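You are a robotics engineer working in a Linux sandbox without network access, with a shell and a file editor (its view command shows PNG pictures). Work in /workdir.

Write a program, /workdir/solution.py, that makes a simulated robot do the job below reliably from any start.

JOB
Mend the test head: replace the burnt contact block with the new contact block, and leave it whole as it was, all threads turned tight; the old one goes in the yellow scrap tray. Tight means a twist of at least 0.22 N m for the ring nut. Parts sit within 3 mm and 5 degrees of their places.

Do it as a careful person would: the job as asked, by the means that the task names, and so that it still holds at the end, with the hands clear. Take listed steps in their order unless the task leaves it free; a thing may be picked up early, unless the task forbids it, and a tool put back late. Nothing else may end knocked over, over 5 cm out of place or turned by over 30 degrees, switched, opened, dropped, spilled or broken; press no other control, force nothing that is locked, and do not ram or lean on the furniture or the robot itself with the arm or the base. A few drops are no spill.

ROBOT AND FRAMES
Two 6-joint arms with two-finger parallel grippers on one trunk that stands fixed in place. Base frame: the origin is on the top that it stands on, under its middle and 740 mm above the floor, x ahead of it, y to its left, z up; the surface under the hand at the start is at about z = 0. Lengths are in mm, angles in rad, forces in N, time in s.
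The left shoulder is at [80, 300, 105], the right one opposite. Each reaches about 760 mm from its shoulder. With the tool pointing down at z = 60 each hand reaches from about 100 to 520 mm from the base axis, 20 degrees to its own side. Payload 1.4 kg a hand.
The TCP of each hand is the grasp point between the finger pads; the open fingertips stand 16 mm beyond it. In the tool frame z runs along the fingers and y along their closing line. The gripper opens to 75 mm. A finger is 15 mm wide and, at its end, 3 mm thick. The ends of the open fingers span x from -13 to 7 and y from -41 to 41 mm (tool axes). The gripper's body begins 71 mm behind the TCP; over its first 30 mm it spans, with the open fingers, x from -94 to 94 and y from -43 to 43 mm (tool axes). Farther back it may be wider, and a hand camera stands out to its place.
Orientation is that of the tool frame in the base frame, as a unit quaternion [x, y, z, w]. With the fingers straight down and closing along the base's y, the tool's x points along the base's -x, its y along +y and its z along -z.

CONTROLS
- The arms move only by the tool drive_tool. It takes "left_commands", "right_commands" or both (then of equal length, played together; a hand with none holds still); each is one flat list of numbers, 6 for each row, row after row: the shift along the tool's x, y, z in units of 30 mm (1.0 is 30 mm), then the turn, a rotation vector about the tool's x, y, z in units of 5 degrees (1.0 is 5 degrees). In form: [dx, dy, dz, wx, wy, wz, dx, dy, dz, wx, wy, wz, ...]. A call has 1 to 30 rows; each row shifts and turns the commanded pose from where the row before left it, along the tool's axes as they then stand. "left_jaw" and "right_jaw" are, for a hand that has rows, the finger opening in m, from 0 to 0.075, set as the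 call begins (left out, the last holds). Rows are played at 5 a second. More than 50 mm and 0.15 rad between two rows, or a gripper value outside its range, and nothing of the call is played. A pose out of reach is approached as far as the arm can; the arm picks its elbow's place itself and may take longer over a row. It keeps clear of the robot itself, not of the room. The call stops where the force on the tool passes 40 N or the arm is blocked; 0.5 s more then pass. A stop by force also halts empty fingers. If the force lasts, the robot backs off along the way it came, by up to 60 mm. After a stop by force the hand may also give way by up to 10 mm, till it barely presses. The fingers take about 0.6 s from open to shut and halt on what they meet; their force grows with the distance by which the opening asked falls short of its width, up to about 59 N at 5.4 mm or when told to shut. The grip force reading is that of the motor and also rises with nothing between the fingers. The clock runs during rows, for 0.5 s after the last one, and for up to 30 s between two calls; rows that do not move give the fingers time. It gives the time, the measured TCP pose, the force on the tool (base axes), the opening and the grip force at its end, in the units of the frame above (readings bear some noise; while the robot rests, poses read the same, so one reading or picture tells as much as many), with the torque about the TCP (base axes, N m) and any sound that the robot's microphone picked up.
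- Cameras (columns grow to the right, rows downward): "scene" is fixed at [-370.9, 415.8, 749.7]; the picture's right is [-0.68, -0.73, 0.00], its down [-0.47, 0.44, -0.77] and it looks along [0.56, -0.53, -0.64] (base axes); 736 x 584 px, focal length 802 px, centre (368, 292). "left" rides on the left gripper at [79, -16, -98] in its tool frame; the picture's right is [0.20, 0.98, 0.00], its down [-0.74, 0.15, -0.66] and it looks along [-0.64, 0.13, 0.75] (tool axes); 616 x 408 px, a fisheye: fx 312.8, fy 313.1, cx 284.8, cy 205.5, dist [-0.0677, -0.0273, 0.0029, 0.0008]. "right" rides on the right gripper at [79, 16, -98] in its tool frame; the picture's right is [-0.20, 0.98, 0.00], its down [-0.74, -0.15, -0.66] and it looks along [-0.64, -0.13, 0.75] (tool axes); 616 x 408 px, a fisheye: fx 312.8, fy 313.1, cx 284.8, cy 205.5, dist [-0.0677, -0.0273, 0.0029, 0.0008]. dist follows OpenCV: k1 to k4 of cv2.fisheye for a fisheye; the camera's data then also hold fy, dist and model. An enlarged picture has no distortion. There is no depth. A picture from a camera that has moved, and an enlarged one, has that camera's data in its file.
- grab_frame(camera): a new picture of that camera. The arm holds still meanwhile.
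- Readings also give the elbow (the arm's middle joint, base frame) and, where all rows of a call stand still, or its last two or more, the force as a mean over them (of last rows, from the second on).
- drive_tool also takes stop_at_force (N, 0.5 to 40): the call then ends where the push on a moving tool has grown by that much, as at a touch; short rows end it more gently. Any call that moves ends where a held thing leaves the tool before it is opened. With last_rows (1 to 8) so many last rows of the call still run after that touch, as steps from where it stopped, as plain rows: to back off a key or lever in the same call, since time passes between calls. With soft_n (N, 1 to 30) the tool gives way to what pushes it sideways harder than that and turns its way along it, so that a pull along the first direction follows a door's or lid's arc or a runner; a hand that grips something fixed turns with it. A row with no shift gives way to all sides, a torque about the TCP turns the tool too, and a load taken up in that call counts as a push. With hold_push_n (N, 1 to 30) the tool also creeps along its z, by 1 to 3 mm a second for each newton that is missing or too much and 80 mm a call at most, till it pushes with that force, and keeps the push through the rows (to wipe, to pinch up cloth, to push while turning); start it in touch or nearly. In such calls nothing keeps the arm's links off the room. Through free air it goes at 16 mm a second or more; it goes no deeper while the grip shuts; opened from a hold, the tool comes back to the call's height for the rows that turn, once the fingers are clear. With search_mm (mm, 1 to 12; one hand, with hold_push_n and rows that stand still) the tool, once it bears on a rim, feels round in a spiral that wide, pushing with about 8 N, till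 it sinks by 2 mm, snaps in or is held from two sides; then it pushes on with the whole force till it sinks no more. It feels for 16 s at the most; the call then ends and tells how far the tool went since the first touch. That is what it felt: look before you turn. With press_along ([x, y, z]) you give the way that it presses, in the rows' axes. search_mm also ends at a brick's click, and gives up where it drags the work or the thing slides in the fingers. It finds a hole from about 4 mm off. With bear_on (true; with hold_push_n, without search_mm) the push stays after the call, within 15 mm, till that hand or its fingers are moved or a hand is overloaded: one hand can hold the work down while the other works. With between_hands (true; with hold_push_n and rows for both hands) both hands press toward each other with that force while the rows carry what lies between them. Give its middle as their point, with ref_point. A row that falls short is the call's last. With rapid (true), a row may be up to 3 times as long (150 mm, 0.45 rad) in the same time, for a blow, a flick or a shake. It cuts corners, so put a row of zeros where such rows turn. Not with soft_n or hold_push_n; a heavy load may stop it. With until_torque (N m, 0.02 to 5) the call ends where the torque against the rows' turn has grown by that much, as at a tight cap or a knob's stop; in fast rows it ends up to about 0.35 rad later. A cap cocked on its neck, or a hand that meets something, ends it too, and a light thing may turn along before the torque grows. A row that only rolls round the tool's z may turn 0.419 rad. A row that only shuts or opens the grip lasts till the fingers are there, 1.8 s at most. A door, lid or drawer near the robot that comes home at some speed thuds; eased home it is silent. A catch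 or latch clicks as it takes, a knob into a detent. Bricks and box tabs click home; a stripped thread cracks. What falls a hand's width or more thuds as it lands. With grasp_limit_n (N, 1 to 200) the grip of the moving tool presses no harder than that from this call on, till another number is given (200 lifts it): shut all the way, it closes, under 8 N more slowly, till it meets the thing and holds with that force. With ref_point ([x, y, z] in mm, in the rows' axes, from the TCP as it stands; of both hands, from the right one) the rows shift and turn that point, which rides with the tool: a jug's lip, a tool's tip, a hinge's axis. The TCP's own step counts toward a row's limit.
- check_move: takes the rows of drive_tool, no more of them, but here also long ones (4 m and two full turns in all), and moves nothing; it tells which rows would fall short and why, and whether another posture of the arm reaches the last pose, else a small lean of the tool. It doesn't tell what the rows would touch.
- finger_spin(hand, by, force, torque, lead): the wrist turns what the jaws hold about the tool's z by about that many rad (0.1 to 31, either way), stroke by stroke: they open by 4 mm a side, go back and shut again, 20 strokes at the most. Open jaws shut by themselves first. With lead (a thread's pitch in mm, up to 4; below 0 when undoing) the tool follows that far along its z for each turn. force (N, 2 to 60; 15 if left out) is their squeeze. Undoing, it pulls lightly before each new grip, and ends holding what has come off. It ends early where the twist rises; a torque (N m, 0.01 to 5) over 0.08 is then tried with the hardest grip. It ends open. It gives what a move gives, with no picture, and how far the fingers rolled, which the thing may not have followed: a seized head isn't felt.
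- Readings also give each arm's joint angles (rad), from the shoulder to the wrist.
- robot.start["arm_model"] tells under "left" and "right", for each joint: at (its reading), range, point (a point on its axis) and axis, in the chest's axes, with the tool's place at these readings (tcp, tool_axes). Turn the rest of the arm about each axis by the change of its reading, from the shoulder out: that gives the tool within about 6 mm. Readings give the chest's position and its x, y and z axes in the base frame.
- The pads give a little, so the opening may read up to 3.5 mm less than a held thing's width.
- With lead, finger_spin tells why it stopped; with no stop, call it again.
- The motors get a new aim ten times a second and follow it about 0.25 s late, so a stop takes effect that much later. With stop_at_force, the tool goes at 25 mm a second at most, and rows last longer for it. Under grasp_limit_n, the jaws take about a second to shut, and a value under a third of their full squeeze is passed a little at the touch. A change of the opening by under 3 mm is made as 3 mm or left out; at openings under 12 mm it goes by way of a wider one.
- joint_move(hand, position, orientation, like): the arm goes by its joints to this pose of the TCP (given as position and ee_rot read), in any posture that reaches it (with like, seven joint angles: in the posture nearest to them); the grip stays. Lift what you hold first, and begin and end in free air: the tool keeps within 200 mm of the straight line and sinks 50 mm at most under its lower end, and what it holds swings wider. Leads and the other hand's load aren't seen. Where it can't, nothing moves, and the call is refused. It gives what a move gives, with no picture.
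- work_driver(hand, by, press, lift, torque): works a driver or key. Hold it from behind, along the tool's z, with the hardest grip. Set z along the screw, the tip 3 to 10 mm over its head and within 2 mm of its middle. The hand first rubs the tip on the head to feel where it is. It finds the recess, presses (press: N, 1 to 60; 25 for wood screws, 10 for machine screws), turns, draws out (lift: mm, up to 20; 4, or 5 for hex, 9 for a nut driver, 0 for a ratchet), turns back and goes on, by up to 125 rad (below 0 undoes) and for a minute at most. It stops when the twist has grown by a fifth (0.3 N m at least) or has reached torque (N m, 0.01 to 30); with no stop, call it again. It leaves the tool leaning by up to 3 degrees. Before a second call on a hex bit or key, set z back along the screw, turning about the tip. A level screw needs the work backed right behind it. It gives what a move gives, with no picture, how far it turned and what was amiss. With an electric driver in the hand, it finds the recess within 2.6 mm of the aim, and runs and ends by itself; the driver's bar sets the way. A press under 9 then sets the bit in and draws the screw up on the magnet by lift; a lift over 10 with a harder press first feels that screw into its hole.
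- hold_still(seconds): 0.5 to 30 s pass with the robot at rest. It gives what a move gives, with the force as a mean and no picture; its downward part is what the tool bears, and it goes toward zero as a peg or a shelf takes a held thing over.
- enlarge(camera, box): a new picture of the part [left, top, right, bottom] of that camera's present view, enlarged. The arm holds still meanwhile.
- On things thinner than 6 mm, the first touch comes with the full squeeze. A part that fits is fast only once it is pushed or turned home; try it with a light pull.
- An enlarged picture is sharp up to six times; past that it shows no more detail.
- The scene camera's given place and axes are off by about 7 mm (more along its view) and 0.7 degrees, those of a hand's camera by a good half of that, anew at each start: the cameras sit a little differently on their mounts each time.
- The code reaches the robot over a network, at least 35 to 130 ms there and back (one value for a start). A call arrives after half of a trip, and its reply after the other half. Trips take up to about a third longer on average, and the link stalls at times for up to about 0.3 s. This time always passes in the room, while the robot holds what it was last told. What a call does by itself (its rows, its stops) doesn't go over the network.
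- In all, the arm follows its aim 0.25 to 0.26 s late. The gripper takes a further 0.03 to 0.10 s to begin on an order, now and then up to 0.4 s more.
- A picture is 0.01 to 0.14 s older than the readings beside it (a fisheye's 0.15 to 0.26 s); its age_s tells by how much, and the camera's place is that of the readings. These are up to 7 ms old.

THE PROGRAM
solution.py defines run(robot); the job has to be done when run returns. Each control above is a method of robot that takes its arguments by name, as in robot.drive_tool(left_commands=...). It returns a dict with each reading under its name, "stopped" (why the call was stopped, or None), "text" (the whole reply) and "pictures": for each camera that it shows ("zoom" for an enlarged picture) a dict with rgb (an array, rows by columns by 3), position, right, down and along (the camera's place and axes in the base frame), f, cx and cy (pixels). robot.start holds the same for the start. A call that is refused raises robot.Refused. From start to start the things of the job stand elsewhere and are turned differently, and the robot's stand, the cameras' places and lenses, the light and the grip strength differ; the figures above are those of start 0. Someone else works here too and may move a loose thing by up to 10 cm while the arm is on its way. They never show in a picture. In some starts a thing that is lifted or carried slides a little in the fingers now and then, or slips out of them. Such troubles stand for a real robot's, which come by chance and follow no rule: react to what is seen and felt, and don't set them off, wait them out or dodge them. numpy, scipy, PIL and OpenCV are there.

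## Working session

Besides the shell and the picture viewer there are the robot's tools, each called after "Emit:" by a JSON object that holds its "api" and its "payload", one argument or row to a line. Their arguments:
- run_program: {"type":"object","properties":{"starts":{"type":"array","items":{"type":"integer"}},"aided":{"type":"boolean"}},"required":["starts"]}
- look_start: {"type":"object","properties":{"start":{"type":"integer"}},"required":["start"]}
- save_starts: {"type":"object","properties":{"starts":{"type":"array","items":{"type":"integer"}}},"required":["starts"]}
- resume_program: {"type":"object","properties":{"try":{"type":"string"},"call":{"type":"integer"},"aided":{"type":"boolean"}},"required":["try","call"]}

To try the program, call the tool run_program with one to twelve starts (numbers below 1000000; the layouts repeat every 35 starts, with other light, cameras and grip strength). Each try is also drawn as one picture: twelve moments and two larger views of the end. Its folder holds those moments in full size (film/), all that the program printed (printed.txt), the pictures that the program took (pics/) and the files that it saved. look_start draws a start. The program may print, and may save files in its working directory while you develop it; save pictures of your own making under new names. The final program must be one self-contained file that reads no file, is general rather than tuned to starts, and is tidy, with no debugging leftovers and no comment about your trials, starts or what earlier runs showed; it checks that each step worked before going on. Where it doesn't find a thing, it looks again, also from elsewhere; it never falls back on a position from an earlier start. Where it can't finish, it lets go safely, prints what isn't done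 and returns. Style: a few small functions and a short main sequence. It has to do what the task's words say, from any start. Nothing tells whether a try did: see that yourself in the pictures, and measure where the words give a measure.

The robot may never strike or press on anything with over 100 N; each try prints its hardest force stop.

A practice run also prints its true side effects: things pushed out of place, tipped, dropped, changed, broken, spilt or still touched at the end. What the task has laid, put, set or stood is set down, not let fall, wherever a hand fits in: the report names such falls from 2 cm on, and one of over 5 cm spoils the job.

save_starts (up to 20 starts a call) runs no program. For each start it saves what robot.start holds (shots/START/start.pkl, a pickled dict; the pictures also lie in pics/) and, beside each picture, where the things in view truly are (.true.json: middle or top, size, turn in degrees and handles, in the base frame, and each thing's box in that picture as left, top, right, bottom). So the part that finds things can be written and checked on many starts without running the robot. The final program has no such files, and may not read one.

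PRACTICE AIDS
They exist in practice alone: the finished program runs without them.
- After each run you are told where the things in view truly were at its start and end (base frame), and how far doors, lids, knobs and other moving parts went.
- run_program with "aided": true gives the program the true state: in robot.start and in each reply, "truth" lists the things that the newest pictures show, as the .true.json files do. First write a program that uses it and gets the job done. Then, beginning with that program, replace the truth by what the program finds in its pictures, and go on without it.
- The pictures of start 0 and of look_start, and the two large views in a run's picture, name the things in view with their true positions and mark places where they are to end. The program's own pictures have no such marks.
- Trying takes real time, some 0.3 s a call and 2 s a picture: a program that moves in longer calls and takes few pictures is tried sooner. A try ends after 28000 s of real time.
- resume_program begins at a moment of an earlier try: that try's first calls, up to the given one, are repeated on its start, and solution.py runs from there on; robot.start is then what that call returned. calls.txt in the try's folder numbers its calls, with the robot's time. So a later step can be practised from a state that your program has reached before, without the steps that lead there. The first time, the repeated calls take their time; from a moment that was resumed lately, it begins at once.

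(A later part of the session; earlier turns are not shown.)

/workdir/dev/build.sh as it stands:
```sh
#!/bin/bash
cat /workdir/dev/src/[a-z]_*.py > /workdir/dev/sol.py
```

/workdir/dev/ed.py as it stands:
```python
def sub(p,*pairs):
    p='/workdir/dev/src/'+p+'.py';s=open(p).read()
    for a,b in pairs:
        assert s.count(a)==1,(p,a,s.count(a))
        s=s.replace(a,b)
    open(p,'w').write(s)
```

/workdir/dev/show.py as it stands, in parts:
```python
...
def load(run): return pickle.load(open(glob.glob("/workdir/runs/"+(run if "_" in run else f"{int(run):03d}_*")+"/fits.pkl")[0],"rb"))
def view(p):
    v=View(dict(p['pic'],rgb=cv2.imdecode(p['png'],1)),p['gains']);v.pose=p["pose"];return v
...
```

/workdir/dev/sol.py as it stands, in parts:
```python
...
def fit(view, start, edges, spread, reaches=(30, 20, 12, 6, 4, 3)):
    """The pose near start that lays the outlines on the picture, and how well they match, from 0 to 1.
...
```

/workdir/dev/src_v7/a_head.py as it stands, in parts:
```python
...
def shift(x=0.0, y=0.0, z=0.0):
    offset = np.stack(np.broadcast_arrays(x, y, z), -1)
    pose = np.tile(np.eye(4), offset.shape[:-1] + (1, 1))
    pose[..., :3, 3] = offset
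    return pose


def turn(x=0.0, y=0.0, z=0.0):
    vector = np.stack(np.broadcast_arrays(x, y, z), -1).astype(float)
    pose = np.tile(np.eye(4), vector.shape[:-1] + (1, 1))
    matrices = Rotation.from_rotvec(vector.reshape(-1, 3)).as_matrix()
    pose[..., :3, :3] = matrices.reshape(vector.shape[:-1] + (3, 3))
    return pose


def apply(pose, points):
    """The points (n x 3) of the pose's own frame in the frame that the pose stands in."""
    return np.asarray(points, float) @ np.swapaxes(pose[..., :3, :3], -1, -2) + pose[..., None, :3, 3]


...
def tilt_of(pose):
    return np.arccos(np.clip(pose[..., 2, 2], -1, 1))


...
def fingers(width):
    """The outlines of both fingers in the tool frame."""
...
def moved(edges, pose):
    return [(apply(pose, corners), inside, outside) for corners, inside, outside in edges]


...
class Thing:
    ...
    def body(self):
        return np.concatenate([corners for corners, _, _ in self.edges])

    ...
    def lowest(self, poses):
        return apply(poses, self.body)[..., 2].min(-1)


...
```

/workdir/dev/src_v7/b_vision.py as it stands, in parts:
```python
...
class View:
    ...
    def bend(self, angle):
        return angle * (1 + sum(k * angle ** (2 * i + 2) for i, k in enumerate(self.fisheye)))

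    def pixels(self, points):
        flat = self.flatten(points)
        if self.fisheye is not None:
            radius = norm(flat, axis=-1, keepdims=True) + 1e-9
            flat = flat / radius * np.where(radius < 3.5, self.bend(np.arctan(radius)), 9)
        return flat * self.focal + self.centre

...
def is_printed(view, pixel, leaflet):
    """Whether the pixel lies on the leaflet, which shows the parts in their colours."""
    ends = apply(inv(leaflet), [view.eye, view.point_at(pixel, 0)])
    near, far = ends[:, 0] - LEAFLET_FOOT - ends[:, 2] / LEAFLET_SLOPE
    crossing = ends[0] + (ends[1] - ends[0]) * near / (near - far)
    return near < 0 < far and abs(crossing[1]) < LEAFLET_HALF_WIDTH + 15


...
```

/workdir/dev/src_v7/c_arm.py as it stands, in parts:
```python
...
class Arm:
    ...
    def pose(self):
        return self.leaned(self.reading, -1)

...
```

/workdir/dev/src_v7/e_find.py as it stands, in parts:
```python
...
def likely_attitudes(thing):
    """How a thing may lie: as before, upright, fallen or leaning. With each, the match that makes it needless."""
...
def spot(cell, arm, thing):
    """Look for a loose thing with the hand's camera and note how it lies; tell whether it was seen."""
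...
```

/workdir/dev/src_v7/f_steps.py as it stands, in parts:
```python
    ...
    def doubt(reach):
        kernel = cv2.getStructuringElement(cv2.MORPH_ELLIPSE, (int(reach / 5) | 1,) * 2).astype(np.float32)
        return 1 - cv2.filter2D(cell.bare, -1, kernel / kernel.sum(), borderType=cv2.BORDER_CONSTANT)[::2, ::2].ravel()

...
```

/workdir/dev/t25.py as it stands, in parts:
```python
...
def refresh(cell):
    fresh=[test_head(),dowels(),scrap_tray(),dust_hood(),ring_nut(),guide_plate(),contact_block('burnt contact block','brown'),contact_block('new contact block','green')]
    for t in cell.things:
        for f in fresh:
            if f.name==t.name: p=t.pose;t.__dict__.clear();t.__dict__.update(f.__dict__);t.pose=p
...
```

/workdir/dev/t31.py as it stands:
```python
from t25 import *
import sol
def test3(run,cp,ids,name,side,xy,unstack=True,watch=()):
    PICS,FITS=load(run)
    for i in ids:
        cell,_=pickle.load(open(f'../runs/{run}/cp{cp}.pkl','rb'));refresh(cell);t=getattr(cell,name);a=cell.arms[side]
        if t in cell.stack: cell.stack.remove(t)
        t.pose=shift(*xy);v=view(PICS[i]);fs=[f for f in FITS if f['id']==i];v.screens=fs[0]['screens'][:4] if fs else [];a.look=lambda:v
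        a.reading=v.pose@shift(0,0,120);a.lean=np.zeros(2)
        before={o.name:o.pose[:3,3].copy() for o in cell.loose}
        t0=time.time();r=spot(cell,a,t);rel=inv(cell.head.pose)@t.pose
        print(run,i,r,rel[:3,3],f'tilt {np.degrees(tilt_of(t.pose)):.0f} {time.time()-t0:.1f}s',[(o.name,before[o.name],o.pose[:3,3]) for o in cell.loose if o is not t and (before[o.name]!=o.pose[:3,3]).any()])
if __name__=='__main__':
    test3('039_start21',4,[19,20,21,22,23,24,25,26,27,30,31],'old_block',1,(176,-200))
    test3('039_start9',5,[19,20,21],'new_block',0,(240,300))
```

View /workdir/dev/m.png

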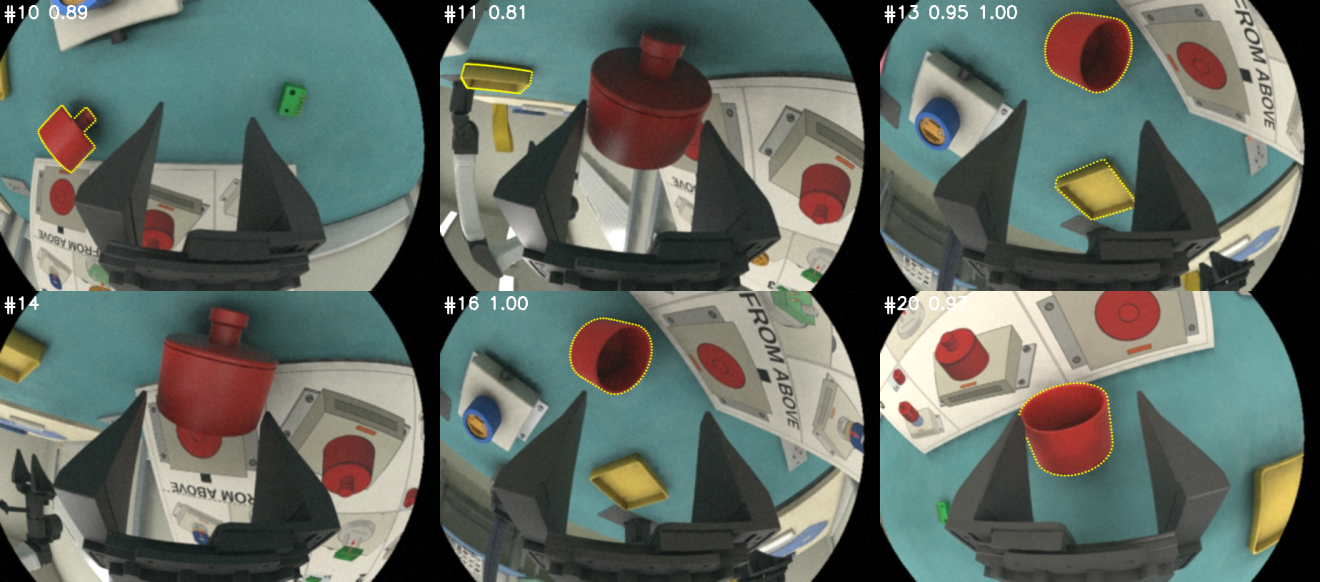

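```bash
cd /workdir/dev; cat > /tmp/e.py <<'F'
from ed import sub
sub('b_vision',('''    def point_at(self, pixel, z):
        """Where the pixel's ray is at the height z."""
        flat = (pixel - self.centre) / self.focal
        if self.fisheye is not None:
            radius, angles = norm(flat) + 1e-9, np.linspace(0, 1.3, 400)
            flat = flat / radius * np.tan(np.interp(radius, self.bend(angles), angles))
        ray = self.pose[:3, :3] @ np.r_[flat, 1]
        return''','''    def ray(self, pixel):
        flat = (pixel - self.centre) / self.focal
        if self.fisheye is not None:
            radius, angles = norm(flat) + 1e-9, np.linspace(0, 1.3, 400)
            flat = flat / radius * np.tan(np.interp(radius, self.bend(angles), angles))
        return self.pose[:3, :3] @ np.r_[flat, 1] / norm(np.r_[flat, 1])

    def point_at(self, pixel, z):
        """Where the pixel's ray is at the height z."""
        ray = self.ray(pixel)
        return'''),
('''def blobs(view, thing):
    """The middle pixel of each patch that has the thing's colour and roughly its size."""
    mask = cv2.morphologyEx(view.mask(thing.colour).round().astype(np.uint8), cv2.MORPH_CLOSE, np.ones((3, 3)))
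    _, _, stats, centres = cv2.connectedComponentsWithStats(mask)
    found = []
    for area, centre in zip(stats[1:, cv2.CC_STAT_AREA], centres[1:]):
        if area >= 40:
            silhouette = cv2.convexHull(view.pixels(view.point_at(centre, 20) + thing.body).astype(np.float32))
            if .12 < area / (cv2.contourArea(silhouette) + 1) < 3.5:
                found.append(centre)
    return found
''','''def patches(view, colour):
    """The middle pixel and the area of each patch of that colour."""
    mask = cv2.morphologyEx(view.mask(colour).round().astype(np.uint8), cv2.MORPH_CLOSE, np.ones((3, 3)))
    _, _, stats, middles = cv2.connectedComponentsWithStats(mask)
    return [(pixel, area) for pixel, area in zip(middles[1:], stats[1:, cv2.CC_STAT_AREA]) if area >= 40]


def has_size(view, area, body):
    """Whether a patch with that area can be that body."""
    silhouette = cv2.convexHull(view.pixels(body).astype(np.float32))
    return .12 < area / (cv2.contourArea(silhouette) + 1) < 3.5
'''))
sub('e_find',('''    for pixel in blobs(view, thing):
        if not is_printed(view, pixel, cell.leaflet):
''','''    for pixel, area in patches(view, thing.colour):
        if has_size(view, area, view.point_at(pixel, 20) + thing.body) and not is_printed(view, pixel, cell.leaflet):
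'''),
('''def best_fit(view, thing, places, attitudes, penalty):
    """Try the thing in each attitude at each place; return the best pose and its match."""
    attitudes = attitudes.reshape(-1, 4, 4) @ shift(z=-thing.bulk)
    centres = np.add(places, (0, 0, thing.bulk))[:, None]
    rise = np.maximum(-thing.lowest(attitudes) - thing.bulk, 0)[:, None]
    centres = centres + (view.eye - centres) * rise / (view.eye - centres)[..., 2:]
    starts = (shift(*np.moveaxis(centres, -1, 0)) @ attitudes).reshape(-1, 4, 4)
''','''def poses_near_last(view, thing):
    """The thing's last pose, moved onto the ray of each patch of its colour that is seen close to it."""
    sight, poses = apply(thing.pose, [(0, 0, thing.bulk)])[0] - view.eye, []
    for pixel, area in patches(view, thing.colour):
        offset = view.ray(pixel) * norm(sight) - sight
        if norm(offset) < 35 and has_size(view, area, apply(thing.pose, thing.body)):
            poses.append(shift(*offset) @ thing.pose)
    return poses


def poses_at(view, thing, places, attitudes):
    """The thing in each attitude at each rough place, raised along the line of sight till it rests there."""
    attitudes = attitudes.reshape(-1, 4, 4) @ shift(z=-thing.bulk)
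    centres = np.reshape(places, (-1, 1, 3)) + (0, 0, thing.bulk)
    rise = np.maximum(-thing.lowest(attitudes) - thing.bulk, 0)[:, None]
    centres = centres + (view.eye - centres) * rise / (view.eye - centres)[..., 2:]
    return list((shift(*np.moveaxis(centres, -1, 0)) @ attitudes).reshape(-1, 4, 4))


def best_fit(view, thing, starts, penalty):
    """Fit the thing from each of these poses; return the best pose and its match."""
'''),
('''    pose, match = None, 0.0
    for attitudes, enough in islice(likely_attitudes(thing), kinds):
        if places and match < enough:
            other, other_match = best_fit(view, thing, places, attitudes, partial(unlikeliness, cell, arm, thing))
''','''    pose, match = None, 0.0
    for kind, (attitudes, enough) in enumerate(islice(likely_attitudes(thing), kinds)):
        starts = poses_at(view, thing, places, attitudes) + (poses_near_last(view, thing) if kind == 0 else [])
        if starts and match < enough:
            other, other_match = best_fit(view, thing, starts, partial(unlikeliness, cell, arm, thing))
'''))
sub('f_steps',("    costs = 60 * doubt(radius) + (5","    costs = 60 * doubt(radius) + 20 * doubt(radius + 25) + (5"))
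F
PYTHONPATH=. python3 /tmp/e.py; ./build.sh; cat > t39.py <<'F'
from t25 import *
def test4(run,cp,cases,name,side):
    PICS,FITS=load(run);ims=[]
    for i,before in cases:
        cell,_=pickle.load(open(f'../runs/{run}/cp{cp}.pkl','rb'));refresh(cell);t=getattr(cell,name);a=cell.arms[side]
        if t in cell.stack: cell.stack.remove(t)
        t.pose=max([f for f in FITS if f['id']==before and f['edges'][0][1:]==t.edges[0][1:]],key=lambda f:f['match'])['pose']
        v=view(PICS[i]);a.look=lambda:v;a.reading=v.pose@shift(0,0,120);a.lean=np.zeros(2)
        cam=shift(79,-16*a.outward,-98)@turn(*Rotation.from_matrix(np.array([[.2*a.outward,.98,0],[-.74,.15*a.outward,-.66],[-.64,.13*a.outward,.75]]).T).as_rotvec())
        v.screens=[c for c,_,_ in moved(fingers(t.opening+1),v.pose@inv(cam))]
        t0=time.time();p0=t.pose;r=spot(cell,a,t);m=fit(v,t.pose,t.edges,[1e-3]*6,(3,))[1]
        print(run,i,r,p0[:3,3],t.pose[:3,3],f'tilt {np.degrees(tilt_of(t.pose)):.0f} low {t.lowest(t.pose):.0f} m{m:.2f} {time.time()-t0:.1f}s')
test4('043_start77',1,[(11,10),(14,13),(17,16),(13,10)],'hood',0)
F
python3 t39.py; python3 t31.py | tail -3; grep -E "spot|TROUBLE" ../runs/043_start86/log.txt | sed -n '5,12p' | cut -c1-120
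```

```text
043_start77 11 False [323.8 -25.5  48.1] [323.8 -25.5  48.1] tilt 135 low -5 m0.00 0.6s
043_start77 14 False [345.8 -23.5  59.7] [345.8 -23.5  59.7] tilt 137 low 6 m0.00 0.6s
043_start77 17 False [345.  -21.1  60.8] [345.  -21.1  60.8] tilt 136 low 7 m0.01 0.1s
043_start77 13 True [323.8 -25.5  48.1] [345.8 -23.5  59.7] tilt 137 low 6 m1.00 0.5s
039_start9 19 True [ 41.7 197.   -3.5] tilt 1 0.3s [('guide plate', array([260.2, 238.8,   0.4]), array([291.8, 310.1,  -1. ]))]
039_start9 20 True [ 44.7 202.7  -2.8] tilt 0 0.3s [('guide plate', array([260.2, 238.8,   0.4]), array([294.9, 315.5,  -0.3]))]
039_start9 21 True [ 71.  128.4  -4.3] tilt 2 0.3s [('guide plate', array([260.2, 238.8,   0.4]), array([298. , 318.7,  -0.8]))]
[186 247]   spot new contact block True [ 8.1 91.2  2.3] y140.2 t7.0 m0.99 #22
[198 268]   spot new contact block True [ -0.3 114.9  10. ] y144.4 t1.3 m0.96 #23
[208 284] TROUBLE the new contact block has left the fingers [54.0, 3.9]
[212 288]   spot new contact block True [163.8 -89.2  58.3] y9.4 t90.8 m0.95 #24
[217 301]   spot new contact block False [163.8 -89.2  58.3] y9.4 t90.8 m0.95 #25
[217 301] TROUBLE the new contact block is no longer there [54.0, 53.9]
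[220 304]   spot new contact block False [163.8 -89.2  58.3] y9.4 t90.8 m0.95 #26
[224 309]   spot new contact block True [158.4 -94.1  80.4] y103.1 t98.4 m0.86 #27
```

```bash
cd /workdir/dev; ls; diff -r src src_v7
```

```text
__pycache__
base.py
build.sh
c1.py
c2.py
c3.py
c4.py
c5.py
c6.py
crop.py
ed.py
hand.py
kin.py
lv.py
m.png
m1.png
mk.sh
mont.py
selfD.pkl
selfx.npy
sheet0.png
sheet1.png
sheet2.png
sheet3.png
show.py
sol.py
sol_v2.py
src
src_v1
src_v2
src_v3
src_v4
src_v5
src_v6
src_v7
sum.sh
sum2.sh
t1.py
t10.py
t11.py
t12.py
t13.py
t14.py
t15.py
t16.py
t17.py
t18.py
t19.py
t2.py
t20.py
t21.py
t22.py
t23.py
t24.py
t25.py
t26.py
t27.py
t28.py
t29.py
t3.py
t30.py
t31.py
t32.py
t33.py
t34.py
t35.py
t36.py
t37.py
t38.py
t39.py
t4.py
t5.py
t6.py
t7.py
t8.py
t9.py
tab.py
v2.py
vis.py
wrap.py
x1.py
x2.py
x3.py
x4.py
diff -r src/b_vision.py src_v7/b_vision.py
59c59,60
<     def ray(self, pixel):
---
>     def point_at(self, pixel, z):
>         """Where the pixel's ray is at the height z."""
64,68c65
<         return self.pose[:3, :3] @ np.r_[flat, 1] / norm(np.r_[flat, 1])
< 
<     def point_at(self, pixel, z):
<         """Where the pixel's ray is at the height z."""
<         ray = self.ray(pixel)
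---
>         ray = self.pose[:3, :3] @ np.r_[flat, 1]
202,212c199,209
< def patches(view, colour):
<     """The middle pixel and the area of each patch of that colour."""
<     mask = cv2.morphologyEx(view.mask(colour).round().astype(np.uint8), cv2.MORPH_CLOSE, np.ones((3, 3)))
<     _, _, stats, middles = cv2.connectedComponentsWithStats(mask)
<     return [(pixel, area) for pixel, area in zip(middles[1:], stats[1:, cv2.CC_STAT_AREA]) if area >= 40]
< 
< 
< def has_size(view, area, body):
<     """Whether a patch with that area can be that body."""
<     silhouette = cv2.convexHull(view.pixels(body).astype(np.float32))
<     return .12 < area / (cv2.contourArea(silhouette) + 1) < 3.5
---
> def blobs(view, thing):
>     """The middle pixel of each patch that has the thing's colour and roughly its size."""
>     mask = cv2.morphologyEx(view.mask(thing.colour).round().astype(np.uint8), cv2.MORPH_CLOSE, np.ones((3, 3)))
>     _, _, stats, centres = cv2.connectedComponentsWithStats(mask)
>     found = []
>     for area, centre in zip(stats[1:, cv2.CC_STAT_AREA], centres[1:]):
>         if area >= 40:
>             silhouette = cv2.convexHull(view.pixels(view.point_at(centre, 20) + thing.body).astype(np.float32))
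>             if .12 < area / (cv2.contourArea(silhouette) + 1) < 3.5:
>                 found.append(centre)
>     return found
diff -r src/e_find.py src_v7/e_find.py
8,9c8,9
<     for pixel, area in patches(view, thing.colour):
<         if has_size(view, area, view.point_at(pixel, 20) + thing.body) and not is_printed(view, pixel, cell.leaflet):
---
>     for pixel in blobs(view, thing):
>         if not is_printed(view, pixel, cell.leaflet):
30,41c30,31
< def poses_near_last(view, thing):
<     """The thing's last pose, moved onto the ray of each patch of its colour that is seen close to it."""
<     sight, poses = apply(thing.pose, [(0, 0, thing.bulk)])[0] - view.eye, []
<     for pixel, area in patches(view, thing.colour):
<         offset = view.ray(pixel) * norm(sight) - sight
<         if norm(offset) < 35 and has_size(view, area, apply(thing.pose, thing.body)):
<             poses.append(shift(*offset) @ thing.pose)
<     return poses
< 
< 
< def poses_at(view, thing, places, attitudes):
<     """The thing in each attitude at each rough place, raised along the line of sight till it rests there."""
---
> def best_fit(view, thing, places, attitudes, penalty):
>     """Try the thing in each attitude at each place; return the best pose and its match."""
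43c33
<     centres = np.reshape(places, (-1, 1, 3)) + (0, 0, thing.bulk)
---
>     centres = np.add(places, (0, 0, thing.bulk))[:, None]
46,50c36
<     return list((shift(*np.moveaxis(centres, -1, 0)) @ attitudes).reshape(-1, 4, 4))
< 
< 
< def best_fit(view, thing, starts, penalty):
<     """Fit the thing from each of these poses; return the best pose and its match."""
---
>     starts = (shift(*np.moveaxis(centres, -1, 0)) @ attitudes).reshape(-1, 4, 4)
72,75c58,60
<     for kind, (attitudes, enough) in enumerate(islice(likely_attitudes(thing), kinds)):
<         starts = poses_at(view, thing, places, attitudes) + (poses_near_last(view, thing) if kind == 0 else [])
<         if starts and match < enough:
<             other, other_match = best_fit(view, thing, starts, partial(unlikeliness, cell, arm, thing))
---
>     for attitudes, enough in islice(likely_attitudes(thing), kinds):
>         if places and match < enough:
>             other, other_match = best_fit(view, thing, places, attitudes, partial(unlikeliness, cell, arm, thing))
diff -r src/f_steps.py src_v7/f_steps.py
166c166
<     costs = 60 * doubt(radius) + 20 * doubt(radius + 25) + (5 if part.upright else 30) * doubt(130)
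---
>     costs = 60 * doubt(radius) + (5 if part.upright else 30) * doubt(130)
```

```bash
cd /workdir/dev; cat src/a_head.py src/b_vision.py
```

```text
"""Mend the test head: take off hood, ring nut and guide plate, swap the contact block, put all back.

Lengths are in mm, angles in rad, poses are 4 x 4 matrices (or stacks of them) in the base frame.
Things are found by fitting their outlines in the pictures. The hand's camera sees the work and the
fingers together, so every fine move is made relative to what that picture shows.
"""
from contextlib import suppress
from dataclasses import dataclass
from functools import partial
from itertools import islice

import cv2
import numpy as np
from numpy.linalg import inv, norm
from scipy.spatial.transform import Rotation


class Trouble(Exception):
    """A step went wrong and may be tried again."""


class Unfinished(Exception):
    """A step keeps going wrong."""


# ---------------------------------------------------------------- poses

def shift(x=0.0, y=0.0, z=0.0):
    offset = np.stack(np.broadcast_arrays(x, y, z), -1)
    pose = np.tile(np.eye(4), offset.shape[:-1] + (1, 1))
    pose[..., :3, 3] = offset
    return pose


def turn(x=0.0, y=0.0, z=0.0):
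    vector = np.stack(np.broadcast_arrays(x, y, z), -1).astype(float)
    pose = np.tile(np.eye(4), vector.shape[:-1] + (1, 1))
    matrices = Rotation.from_rotvec(vector.reshape(-1, 3)).as_matrix()
    pose[..., :3, :3] = matrices.reshape(vector.shape[:-1] + (3, 3))
    return pose


def apply(pose, points):
    """The points (n x 3) of the pose's own frame in the frame that the pose stands in."""
    return np.asarray(points, float) @ np.swapaxes(pose[..., :3, :3], -1, -2) + pose[..., None, :3, 3]


def step_between(start, end):
    """Shift and rotation vector from start to end, in the axes of start."""
    step = inv(start) @ end
    return np.r_[step[:3, 3], Rotation.from_matrix(step[:3, :3]).as_rotvec()]


def stepped(pose, step):
    return pose @ shift(*step[:3]) @ turn(*step[3:])


def attitude(pose):
    return shift(*-pose[:3, 3]) @ pose


def yaw_of(pose):
    return np.arctan2(pose[..., 1, 0] - pose[..., 0, 1], pose[..., 0, 0] + pose[..., 1, 1])


def tilt_of(pose):
    return np.arccos(np.clip(pose[..., 2, 2], -1, 1))


def wrap(angle):
    return (angle + np.pi) % (2 * np.pi) - np.pi


def circle(count):
    return np.arange(count) * 2 * np.pi / count


def combinations(*values):
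    return [grid.ravel() for grid in np.meshgrid(*values)]


def to_line(points, start, end):
    """The distance of the points from the line between start and end."""
    line, offset = np.subtract(end, start), points - start
    share = np.clip((offset * line).sum(-1) / (line * line).sum(-1), 0, 1)
    return norm(offset - share[..., None] * line, axis=-1)


def to_rectangle(points, middle, yaw, length, width):
    """The distance of the points, seen from above, from a rectangle with these half sides; below zero inside."""
    beyond = abs((points[..., :2] - middle[:2]) @ turn(z=yaw)[:2, :2]) - (length, width)
    return norm(np.maximum(beyond, 0), axis=-1) + np.minimum(beyond.max(-1), 0)


DOWN = turn(y=np.pi)


# ---------------------------------------------------------------- the things of the job

def disc(radius, z, x=0.0, y=0.0):
    angles = circle(48)
    return np.c_[x + radius * np.cos(angles), y + radius * np.sin(angles), np.full(48, z)]


def box(xs, ys, zs, fillet=0.0):
    corners = np.array([(x, y, z) for x in xs for y in ys for z in zs], float)
    if not fillet:
        return corners
    arc = np.linspace(0, np.pi / 2, 6)
    octant = np.array([(np.cos(u) * np.cos(v), np.sin(u) * np.cos(v), np.sin(v)) for u in arc for v in arc])
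    outward = np.sign(corners - corners.mean(0))
    return (corners[:, None] + outward[:, None] * (octant - 1) * fillet).reshape(-1, 3)


def fingers(width):
    """The outlines of both fingers in the tool frame."""
    edges = []
    for side in (1, -1):
        tip, middle, root = ([(back, side * (width / 2 + inset), z), (front, side * (width / 2 + inset), z),
                              (front, side * (width / 2 + thickness), z)]
                             for z, back, front, inset, thickness in
                             ((16, -6.2, 6, 0, 2.75), (-10.1, -26.2, 6.4, 0, 7), (-30, -47.2, 6.1, 2.2, 15.5)))
        edges += [(np.array(tip + middle), 'dark', '!dark'), (np.array(middle + root), 'dark', '!dark')]
    return edges


def hand_points(width):
    """Points on the underside of fingers, gripper and camera in the tool frame."""
    levels = ((16, (-6, 6), width / 2 + 3), (-10, (-27, 7), width / 2 + 7), (-30, (-48, -20, 7), width / 2 + 16),
              (-55, (-94, -60, -25, 7), width / 2 + 28), (-71, (-94, -47, 0, 47), 43), (-84, (94,), 43))
    return np.array([(x, side * y, z) for z, xs, y in levels for x in xs for side in (-1, 0, 1)])


def hand_balls(width, outward):
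    """The hand as balls: their middles in the tool frame and their radii."""
    finger = [(-3, -1, 4, 15), (-2, 7, -32, 17), (-4, 15, -65, 18), (-70, 6, -55, 30)]
    return np.array([(x, side * (y + width / 2), z, radius) for x, y, z, radius in finger for side in (-1, 1)]
                    + [(84, -19 * outward, -105, 22), (-54, 0, -82, 50)])


def moved(edges, pose):
    return [(apply(pose, corners), inside, outside) for corners, inside, outside in edges]


@dataclass
class Hold:
    """Where a thing is gripped."""
    waist: float                # the height over its foot
    width: float = 0.0          # the diameter there; 0 for the blocks, which are taken across either side
    most_pitch: float = np.pi   # how far from its axis the fingers may come at it


@dataclass(eq=False)
class Thing:
    """A thing's own frame lies under its middle, with the head's axes when it sits in its place."""
    name: str
    colour: str
    edges: list                 # convex bodies or flat marks: (corners, colour inside, colour outside)
    footprint: tuple            # half length, half width and the radius that is added around them
    height: float
    yaws: int = 1               # in so many turns its outline is tried; 1 for what looks alike all round
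    seat: float = 0.0           # the height of its foot on the head
    hold: Hold = None
    hold_if_fallen: Hold = None
    falls: tuple = ()           # the turns that lay it on its other faces
    pose: np.ndarray = None

    @property
    def body(self):
        return np.concatenate([corners for corners, _, _ in self.edges])

    @property
    def bulk(self):
        """The height of the middle of its widest body."""
        widest = max((corners for corners, _, _ in self.edges), key=lambda corners: np.ptp(corners, axis=0).sum())
        return (widest[:, 2].min() + widest[:, 2].max()) / 2

    @property
    def middle(self):
        return apply(self.pose, [(0, 0, self.height / 2)])[0]

    @property
    def top(self):
        return apply(self.pose, np.r_[self.body, [(0, 0, self.height)]])[:, 2].max()

    @property
    def upright(self):
        return tilt_of(self.pose) < .5

    @property
    def present_hold(self):
        return self.hold_if_fallen if self.hold_if_fallen and not self.upright else self.hold

    @property
    def waist(self):
        return self.present_hold.waist

    @property
    def width(self):
        return self.present_hold.width

    @property
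    def opening(self):
        return np.clip(self.width + 20, HALF_OPEN, OPEN)

    def lowest(self, poses):
        return apply(poses, self.body)[..., 2].min(-1)


UPSIDE_DOWN, ON_ITS_SIDE = turn(x=np.pi), turn(x=np.pi / 2)


def faces(outline, height, colour, slot=()):
    """The marks on the bottom and the top of a part that goes on the dowels."""
    holes = [disc(3.45, 0, 4, -11), disc(2.45, 0, 4, 11), *slot]
    marks = [(outline, 'crease', colour)] + [(hole, 'hole', colour) for hole in holes]
    return marks + moved(marks, shift(z=height))


def contact_block(name, colour):
    edges = [(box((-12, 12), (-17, 17), (0, 12)), colour, '!' + colour),
             *faces(box((-12, 12), (-17, 17), (0,)), 12, colour)]
    falls = (UPSIDE_DOWN, *ON_ITS_SIDE @ turn(z=circle(4)))
    return Thing(name, colour, edges, (12, 17, 0), 21, yaws=12, seat=44, hold=Hold(6), falls=falls)


def guide_plate():
    edges = [(np.r_[disc(24, 0), disc(24, 9)], 'amber', '!amber'),
             *faces(disc(24, 0), 9, 'amber', [box((-10.25, -6.75), (-13.5, 13.5), (0,))])]
    return Thing('guide plate', 'amber', edges, (0, 0, 24), 9, yaws=24, seat=56, hold=Hold(4.5, 48),
                 falls=(UPSIDE_DOWN,))


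def ring_nut():
    edges = [(disc(21.1, 31), '!blue', 'blue'), (disc(21.1, 27), '!blue', 'blue'), (disc(25, 0), '!blue', 'blue'),
             (np.r_[disc(28.8, 0), disc(29, 29.8), disc(28, 31)], 'blue', '!blue')]
    return Thing('ring nut', 'blue', edges, (0, 0, 29), 31, seat=38.2, hold=Hold(18, 58),
                 falls=(UPSIDE_DOWN, ON_ITS_SIDE))


def dust_hood():
    edges = [(np.r_[disc(10.5, 42.6), disc(10.5, 64), disc(10, 64.5)], 'red', '!red'),
             (np.r_[disc(34, 0), disc(34, 41.6), disc(33, 42.6)], 'red', '!red')]
    return Thing('dust hood', 'red', edges, (0, 0, 34), 65, seat=34, hold=Hold(54, 21, .5),
                 hold_if_fallen=Hold(24, 68), falls=(ON_ITS_SIDE, turn(x=2.38), UPSIDE_DOWN))


def test_head():
    edges = [(box((-50, -44), (-14, 14), (34.2,)), 'orange', 'pale'),
             (box((-55, 55), (-60, 60), (3, 34), 4.2), 'pale', 'table'),
             (box((-45, 45), (-78, 78), (0, 3)), 'pale', 'table')]
    return Thing('test head', 'pale', edges, (62, 60, 0), 34)


def dowels():
    edges = [(np.r_[disc(24, 0), disc(24, 10), disc(18, 31)], 'pale', 'pale')]
    return Thing('dowels', 'pale', edges, (0, 0, 20), 31, seat=34)


def scrap_tray():
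    edges = [(box((-60, 60), (-47.5, 47.5), (0, 22), 3), 'yellow', '!yellow')]
    return Thing('scrap tray', 'yellow', edges, (60, 48, 0), 22, yaws=12)


OPEN, HALF_OPEN = 75, 54
FINGERTIPS = 6                  # so many of the hand's points, the first, are its fingertips
THREAD_PITCH = 1.5
LEAFLET_FOOT, LEAFLET_SLOPE, LEAFLET_HEIGHT, LEAFLET_HALF_WIDTH = -96.5, 1.715, 265, 210


# ---------------------------------------------------------------- pictures

TABLE_RGB = np.array([78, 120, 118], np.float32)
COLOURS = {                     # ranges of hue (degrees), saturation and value once the table looks like TABLE_RGB
    'table': (160, 198, .22, .6, .12, 1), 'pale': (0, 360, 0, .24, .27, 1), 'dark': (0, 360, 0, .3, 0, .29),
    'red': (-4, 14, .33, 1, .1, 1), 'orange': (14, 33, .45, 1, .4, 1), 'brown': (14, 42, .27, .68, .1, .55),
    'amber': (28, 44, .46, 1, .18, 1), 'yellow': (43, 62, .45, 1, .18, 1), 'green': (90, 152, .3, 1, .1, 1),
    'blue': (200, 245, .3, 1, .1, 1)}


def hsv(image):
    return cv2.split(cv2.cvtColor(image.astype(np.float32) / 255, cv2.COLOR_RGB2HSV))


def colour_gains(picture):
    """The factors that undo a camera's brightness and colour cast, judged by the table."""
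    image = cv2.GaussianBlur(picture['rgb'].astype(np.float32), (0, 0), 1)
    hue, saturation, value = hsv(image)
    table = (hue > 145) & (hue < 205) & (saturation > .2) & (value > .15)
    return TABLE_RGB / np.median(image[table], 0) if table.sum() > 2000 else np.ones(3, np.float32)


class View:
    """A picture with its camera. `screens` lists convex bodies that stand before what is looked for."""

    def __init__(self, picture, gains, correction=np.eye(4)):
        self.image = cv2.GaussianBlur(picture['rgb'].astype(np.float32), (0, 0), .8) * gains
        self.hsv = hsv(self.image)
        self.focal = np.array([picture['f'], picture.get('fy', picture['f'])])
        self.centre = np.array([picture['cx'], picture['cy']]) - .5
        self.fisheye = picture.get('dist')
        axes = np.array([picture['right'], picture['down'], picture['along']], float).T
        self.pose = correction @ shift(*picture['position']) @ turn(*Rotation.from_matrix(axes).as_rotvec())
        self.screens, self.masks = [], {}

    @property
    def eye(self):
        return self.pose[:3, 3]

    def move(self, motion):
        self.pose, self.screens = motion @ self.pose, [apply(motion, screen) for screen in self.screens]

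    def flatten(self, points):
        local = (points - self.eye) @ self.pose[:3, :3]
        return local[..., :2] / np.maximum(local[..., 2:], 1e-3)

    def bend(self, angle):
        return angle * (1 + sum(k * angle ** (2 * i + 2) for i, k in enumerate(self.fisheye)))

    def pixels(self, points):
        flat = self.flatten(points)
        if self.fisheye is not None:
            radius = norm(flat, axis=-1, keepdims=True) + 1e-9
            flat = flat / radius * np.where(radius < 3.5, self.bend(np.arctan(radius)), 9)
        return flat * self.focal + self.centre

    def ray(self, pixel):
        flat = (pixel - self.centre) / self.focal
        if self.fisheye is not None:
            radius, angles = norm(flat) + 1e-9, np.linspace(0, 1.3, 400)
            flat = flat / radius * np.tan(np.interp(radius, self.bend(angles), angles))
        return self.pose[:3, :3] @ np.r_[flat, 1] / norm(np.r_[flat, 1])

    def point_at(self, pixel, z):
        """Where the pixel's ray is at the height z."""
        ray = self.ray(pixel)
        return self.eye + ray * (z - self.eye[2]) / min(ray[2], -1e-3)

    def mask(self, colour):
        if colour[0] == '!':
            return 1 - self.mask(colour[1:])
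        if colour not in self.masks:
            (hue, saturation, value), (h0, h1, s0, s1, v0, v1) = self.hsv, COLOURS[colour]
            self.masks[colour] = (((hue - h0) % 360 <= h1 - h0) & (saturation >= s0) & (saturation <= s1)
                                  & (value >= v0) & (value <= v1 + (v1 == 1))).astype(np.float32)
        return self.masks[colour]

    def shows(self, colour, points):
        """For each of the points (m x n x 3): 1 where the picture has that colour, else 0."""
        return sample(self.mask(colour), self.pixels(points))

    def hull(self, points):
        """The silhouette of a convex body: its corners' numbers and their places in an undistorted picture."""
        flat = self.flatten(points) * self.focal[0]
        order = cv2.convexHull(flat.astype(np.float32), returnPoints=False).ravel()
        return order, flat[order]


def sample(image, pixels):
    return cv2.remap(image, np.clip(pixels, -9, 9999).astype(np.float32), None, cv2.INTER_LINEAR)


def depth_in(hull, points):
    """How far the points lie within the silhouette."""
    rim = np.roll(hull, -1, 0) - hull
    offset = points[:, None] - hull
    return ((offset[..., 1] * rim[:, 0] - offset[..., 0] * rim[:, 1]) / (norm(rim, axis=1) + 1e-9)).min(1)


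def faces_away(mark, middle, eye):
    """Whether a flat mark on a body with that middle is turned away from the eye."""
    normal = np.cross(mark[1] - mark[0], mark[2] - mark[0])
    sight = (eye - mark[0]) / norm(eye - mark[0])
    return normal @ sight * np.sign(normal @ (mark[0] - middle)) < .2 * norm(normal)


def outline(view, pose, edges):
    """Points along the outlines that can be seen, with the direction and the outline's number of each."""
    screens = [view.hull(body)[1] for body in view.screens]
    hulls = [view.hull(apply(pose, corners)) for corners, _, _ in edges]
    eye, found = apply(inv(pose), [view.eye])[0], []
    for number, ((corners, inside, outside), (order, hull)) in enumerate(zip(edges, hulls)):
        is_mark = inside in ('hole', 'crease')
        if is_mark and faces_away(corners, edges[0][0].mean(0), eye):
            continue
        sides = np.roll(hull, -1, 0) - hull
        ends = np.r_[0, np.cumsum(norm(sides, axis=1))]
        count = int(np.clip(ends[-1] / 5, 10, 250))
        along = np.interp((np.arange(count) + .5) / count * ends[-1], ends, np.arange(len(ends)))
        side, share = along.astype(int) % len(order), along[:, None] % 1
        places, visible = hull[side] + share * sides[side], np.full(count, True)
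        for screen in screens:
            visible &= depth_in(screen, places) < -3
        for other, (_, *colours) in enumerate(edges):       # bodies of a colour merge, openings narrow each other
            if other != number and colours == [inside, outside] and not is_mark:
                depth = depth_in(hulls[other][1], places)
                visible &= depth > 0 if inside[0] == '!' else depth < -3
        first, last = corners[order[side]], corners[np.roll(order, -1)[side]]
        direction = (last - first) / (norm(last - first, axis=1, keepdims=True) + 1e-9)
        found.append(np.c_[first + share * (last - first), direction, np.full(count, number)][visible])
    found = np.concatenate(found)
    pixels = view.pixels(apply(pose, found[:, :3]))
    found = found[((pixels > 4) & (pixels < np.array(view.image.shape[1::-1]) - 5)).all(1)]
    return found[:, :3], found[:, 3:6], found[:, 6].astype(int)


def edge_scores(view, lines, inside, outside):
    """How much each place on these lines of pixels looks like that edge; four pixels at each end drop out."""
    def sides(values):
        count = values.shape[1] - 8
        return [sum(values[:, i:i + count] for i in range(first, first + 4)) / 4 for first in (0, 5)]

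    before, after = sides(sample(view.mask(outside), lines))
    if inside in ('hole', 'crease'):
        dim, bright = sides(np.log(sample(view.image, lines).max(2) + 8))
        if inside == 'hole':
            return np.tanh((bright - dim) / .2) * (after > .4)
        return np.tanh(abs(bright - dim) / .1) * np.minimum(before, after) * (lines.shape[1] < 28)
    before = sides(sample(view.mask(inside), lines))[0]
    return np.minimum(before, after) + .1 * (before + after - 2)


def find_edges(view, pixels, along, numbers, edges, reach):
    """Look across the outline for its edge within reach: the places, their normals and whether one was found."""
    normals = np.c_[along[:, 1], -along[:, 0]]
    offsets = np.arange(-reach - 4, reach + 5)
    lines = pixels[:, None] + normals[:, None] * offsets[:, None]
    scores = np.zeros((len(pixels), 2 * reach + 1))
    for number in np.unique(numbers):
        scores[numbers == number] = edge_scores(view, lines[numbers == number], *edges[number][1:])
    best = np.argmax(scores - .25 * abs(offsets[4:-4]) / reach, 1)
    places = pixels + normals * (best - reach)[:, None]
    fine = np.arange(-3.5, 3.6, .5)
    for _ in range(2):
        line = places[:, None] + normals[:, None] * fine[:, None]
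        profile = sum(sample(view.image, line + along[:, None] * side) for side in (-1.5, 0, 1.5))
        contrast = profile[:, -2:].mean(1) - profile[:, :2].mean(1)
        slope = np.maximum(np.einsum('ijk,ik->ij', np.diff(profile, axis=1), contrast), 0) ** 2
        places = places + normals * ((slope * (fine[1:] - .25)).sum(1) / (slope.sum(1) + 1e-9))[:, None]
    return places, normals, scores[np.arange(len(pixels)), best] > .55


def fit(view, start, edges, spread, reaches=(30, 20, 12, 6, 4, 3)):
    """The pose near start that lays the outlines on the picture, and how well they match, from 0 to 1.

    spread tells how far the pose may be from start: three shifts and three turns in its own axes.
    """
    pose, stiffness = start, np.array(spread, float) ** -2
    nudges = np.array([stepped(np.eye(4), 1e-4 * axis) for axis in np.eye(6)])
    for reach in reaches:
        points, directions, numbers = outline(view, pose, edges)
        if len(points) < 10:
            return pose, 0.0
        pixels = view.pixels(apply(pose, points))
        along = view.pixels(apply(pose, points + .1 * directions)) - pixels
        along /= norm(along, axis=1, keepdims=True) + 1e-12
        places, normals, found = find_edges(view, pixels, along, numbers, edges, reach)
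        for tolerance in np.maximum(reach * np.array([.7, .35, .18]), .6):
            misses = ((view.pixels(apply(pose, points)) - places) * normals).sum(-1)
            slopes = (((view.pixels(apply(pose @ nudges, points)) - places) * normals).sum(-1) - misses) / 1e-4
            weighted = slopes * found / (1 + (misses / tolerance) ** 2) ** 2 / max(reach / 3, 1) ** 2
            pull = weighted @ misses + stiffness * step_between(start, pose)
            pose = stepped(pose, -np.linalg.solve(weighted @ slopes.T + np.diag(stiffness), pull))
    matches = found & (abs(misses) < 1.2)
    counted = [n for n in np.unique(numbers) if edges[n][1] != 'crease']
    weights = [np.sqrt(np.sum(numbers == n)) for n in counted]
    return pose, np.average([matches[numbers == n].mean() for n in counted], weights=weights) if counted else 0.0


def patches(view, colour):
    """The middle pixel and the area of each patch of that colour."""
    mask = cv2.morphologyEx(view.mask(colour).round().astype(np.uint8), cv2.MORPH_CLOSE, np.ones((3, 3)))
    _, _, stats, middles = cv2.connectedComponentsWithStats(mask)
    return [(pixel, area) for pixel, area in zip(middles[1:], stats[1:, cv2.CC_STAT_AREA]) if area >= 40]


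def has_size(view, area, body):
    """Whether a patch with that area can be that body."""
    silhouette = cv2.convexHull(view.pixels(body).astype(np.float32))
    return .12 < area / (cv2.contourArea(silhouette) + 1) < 3.5


def is_printed(view, pixel, leaflet):
    """Whether the pixel lies on the leaflet, which shows the parts in their colours."""
    ends = apply(inv(leaflet), [view.eye, view.point_at(pixel, 0)])
    near, far = ends[:, 0] - LEAFLET_FOOT - ends[:, 2] / LEAFLET_SLOPE
    crossing = ends[0] + (ends[1] - ends[0]) * near / (near - far)
    return near < 0 < far and abs(crossing[1]) < LEAFLET_HALF_WIDTH + 15


def leaflet_score(views, poses):
    """For each pose of the leaflet: how well the pictures show paper on it and bare table along its foot."""
    across = np.linspace(-1, 1, 15) * (LEAFLET_HALF_WIDTH - 12)
    paper = [(LEAFLET_FOOT + z / LEAFLET_SLOPE, y, z) for z in (8, 25, 70, 150, 240) for y in across]
    beside = [(LEAFLET_FOOT + z / LEAFLET_SLOPE, side * (LEAFLET_HALF_WIDTH + 15), z)
              for z in (10, 30, 50, 70, 90) for side in (-1, 1)]
    table = beside + [(LEAFLET_FOOT - gap, y, 0) for gap in (8, 25) for y in across]
    paper, table = apply(poses, paper), apply(poses, table)
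    scores = [(view.shows('pale', paper) * .3 - view.shows('table', paper)).sum(1)
              + (view.shows('table', table) * .6).sum(1) for view in views]
    return np.average(scores, 0, [1 if view.fisheye is None else .4 for view in views])


def find_leaflet(views):
    """A search over the table in front of the robot, from coarse to fine."""
    best = np.array([450.0, 0, 0])
    for span, counts in (((160, 450, .5), (17, 31, 11)), ((30, 45, .1), (13, 13, 11))):
        grid = np.meshgrid(*[np.linspace(-s, s, n) for s, n in zip(span, counts)])
        x, y, yaw = (best + np.stack(grid, -1).reshape(-1, 3)).T
        number = np.argmax(leaflet_score(views, shift(x, y) @ turn(z=yaw)))
        best = np.array([x[number], y[number], yaw[number]])
    return shift(*best[:2]) @ turn(z=best[2])
```

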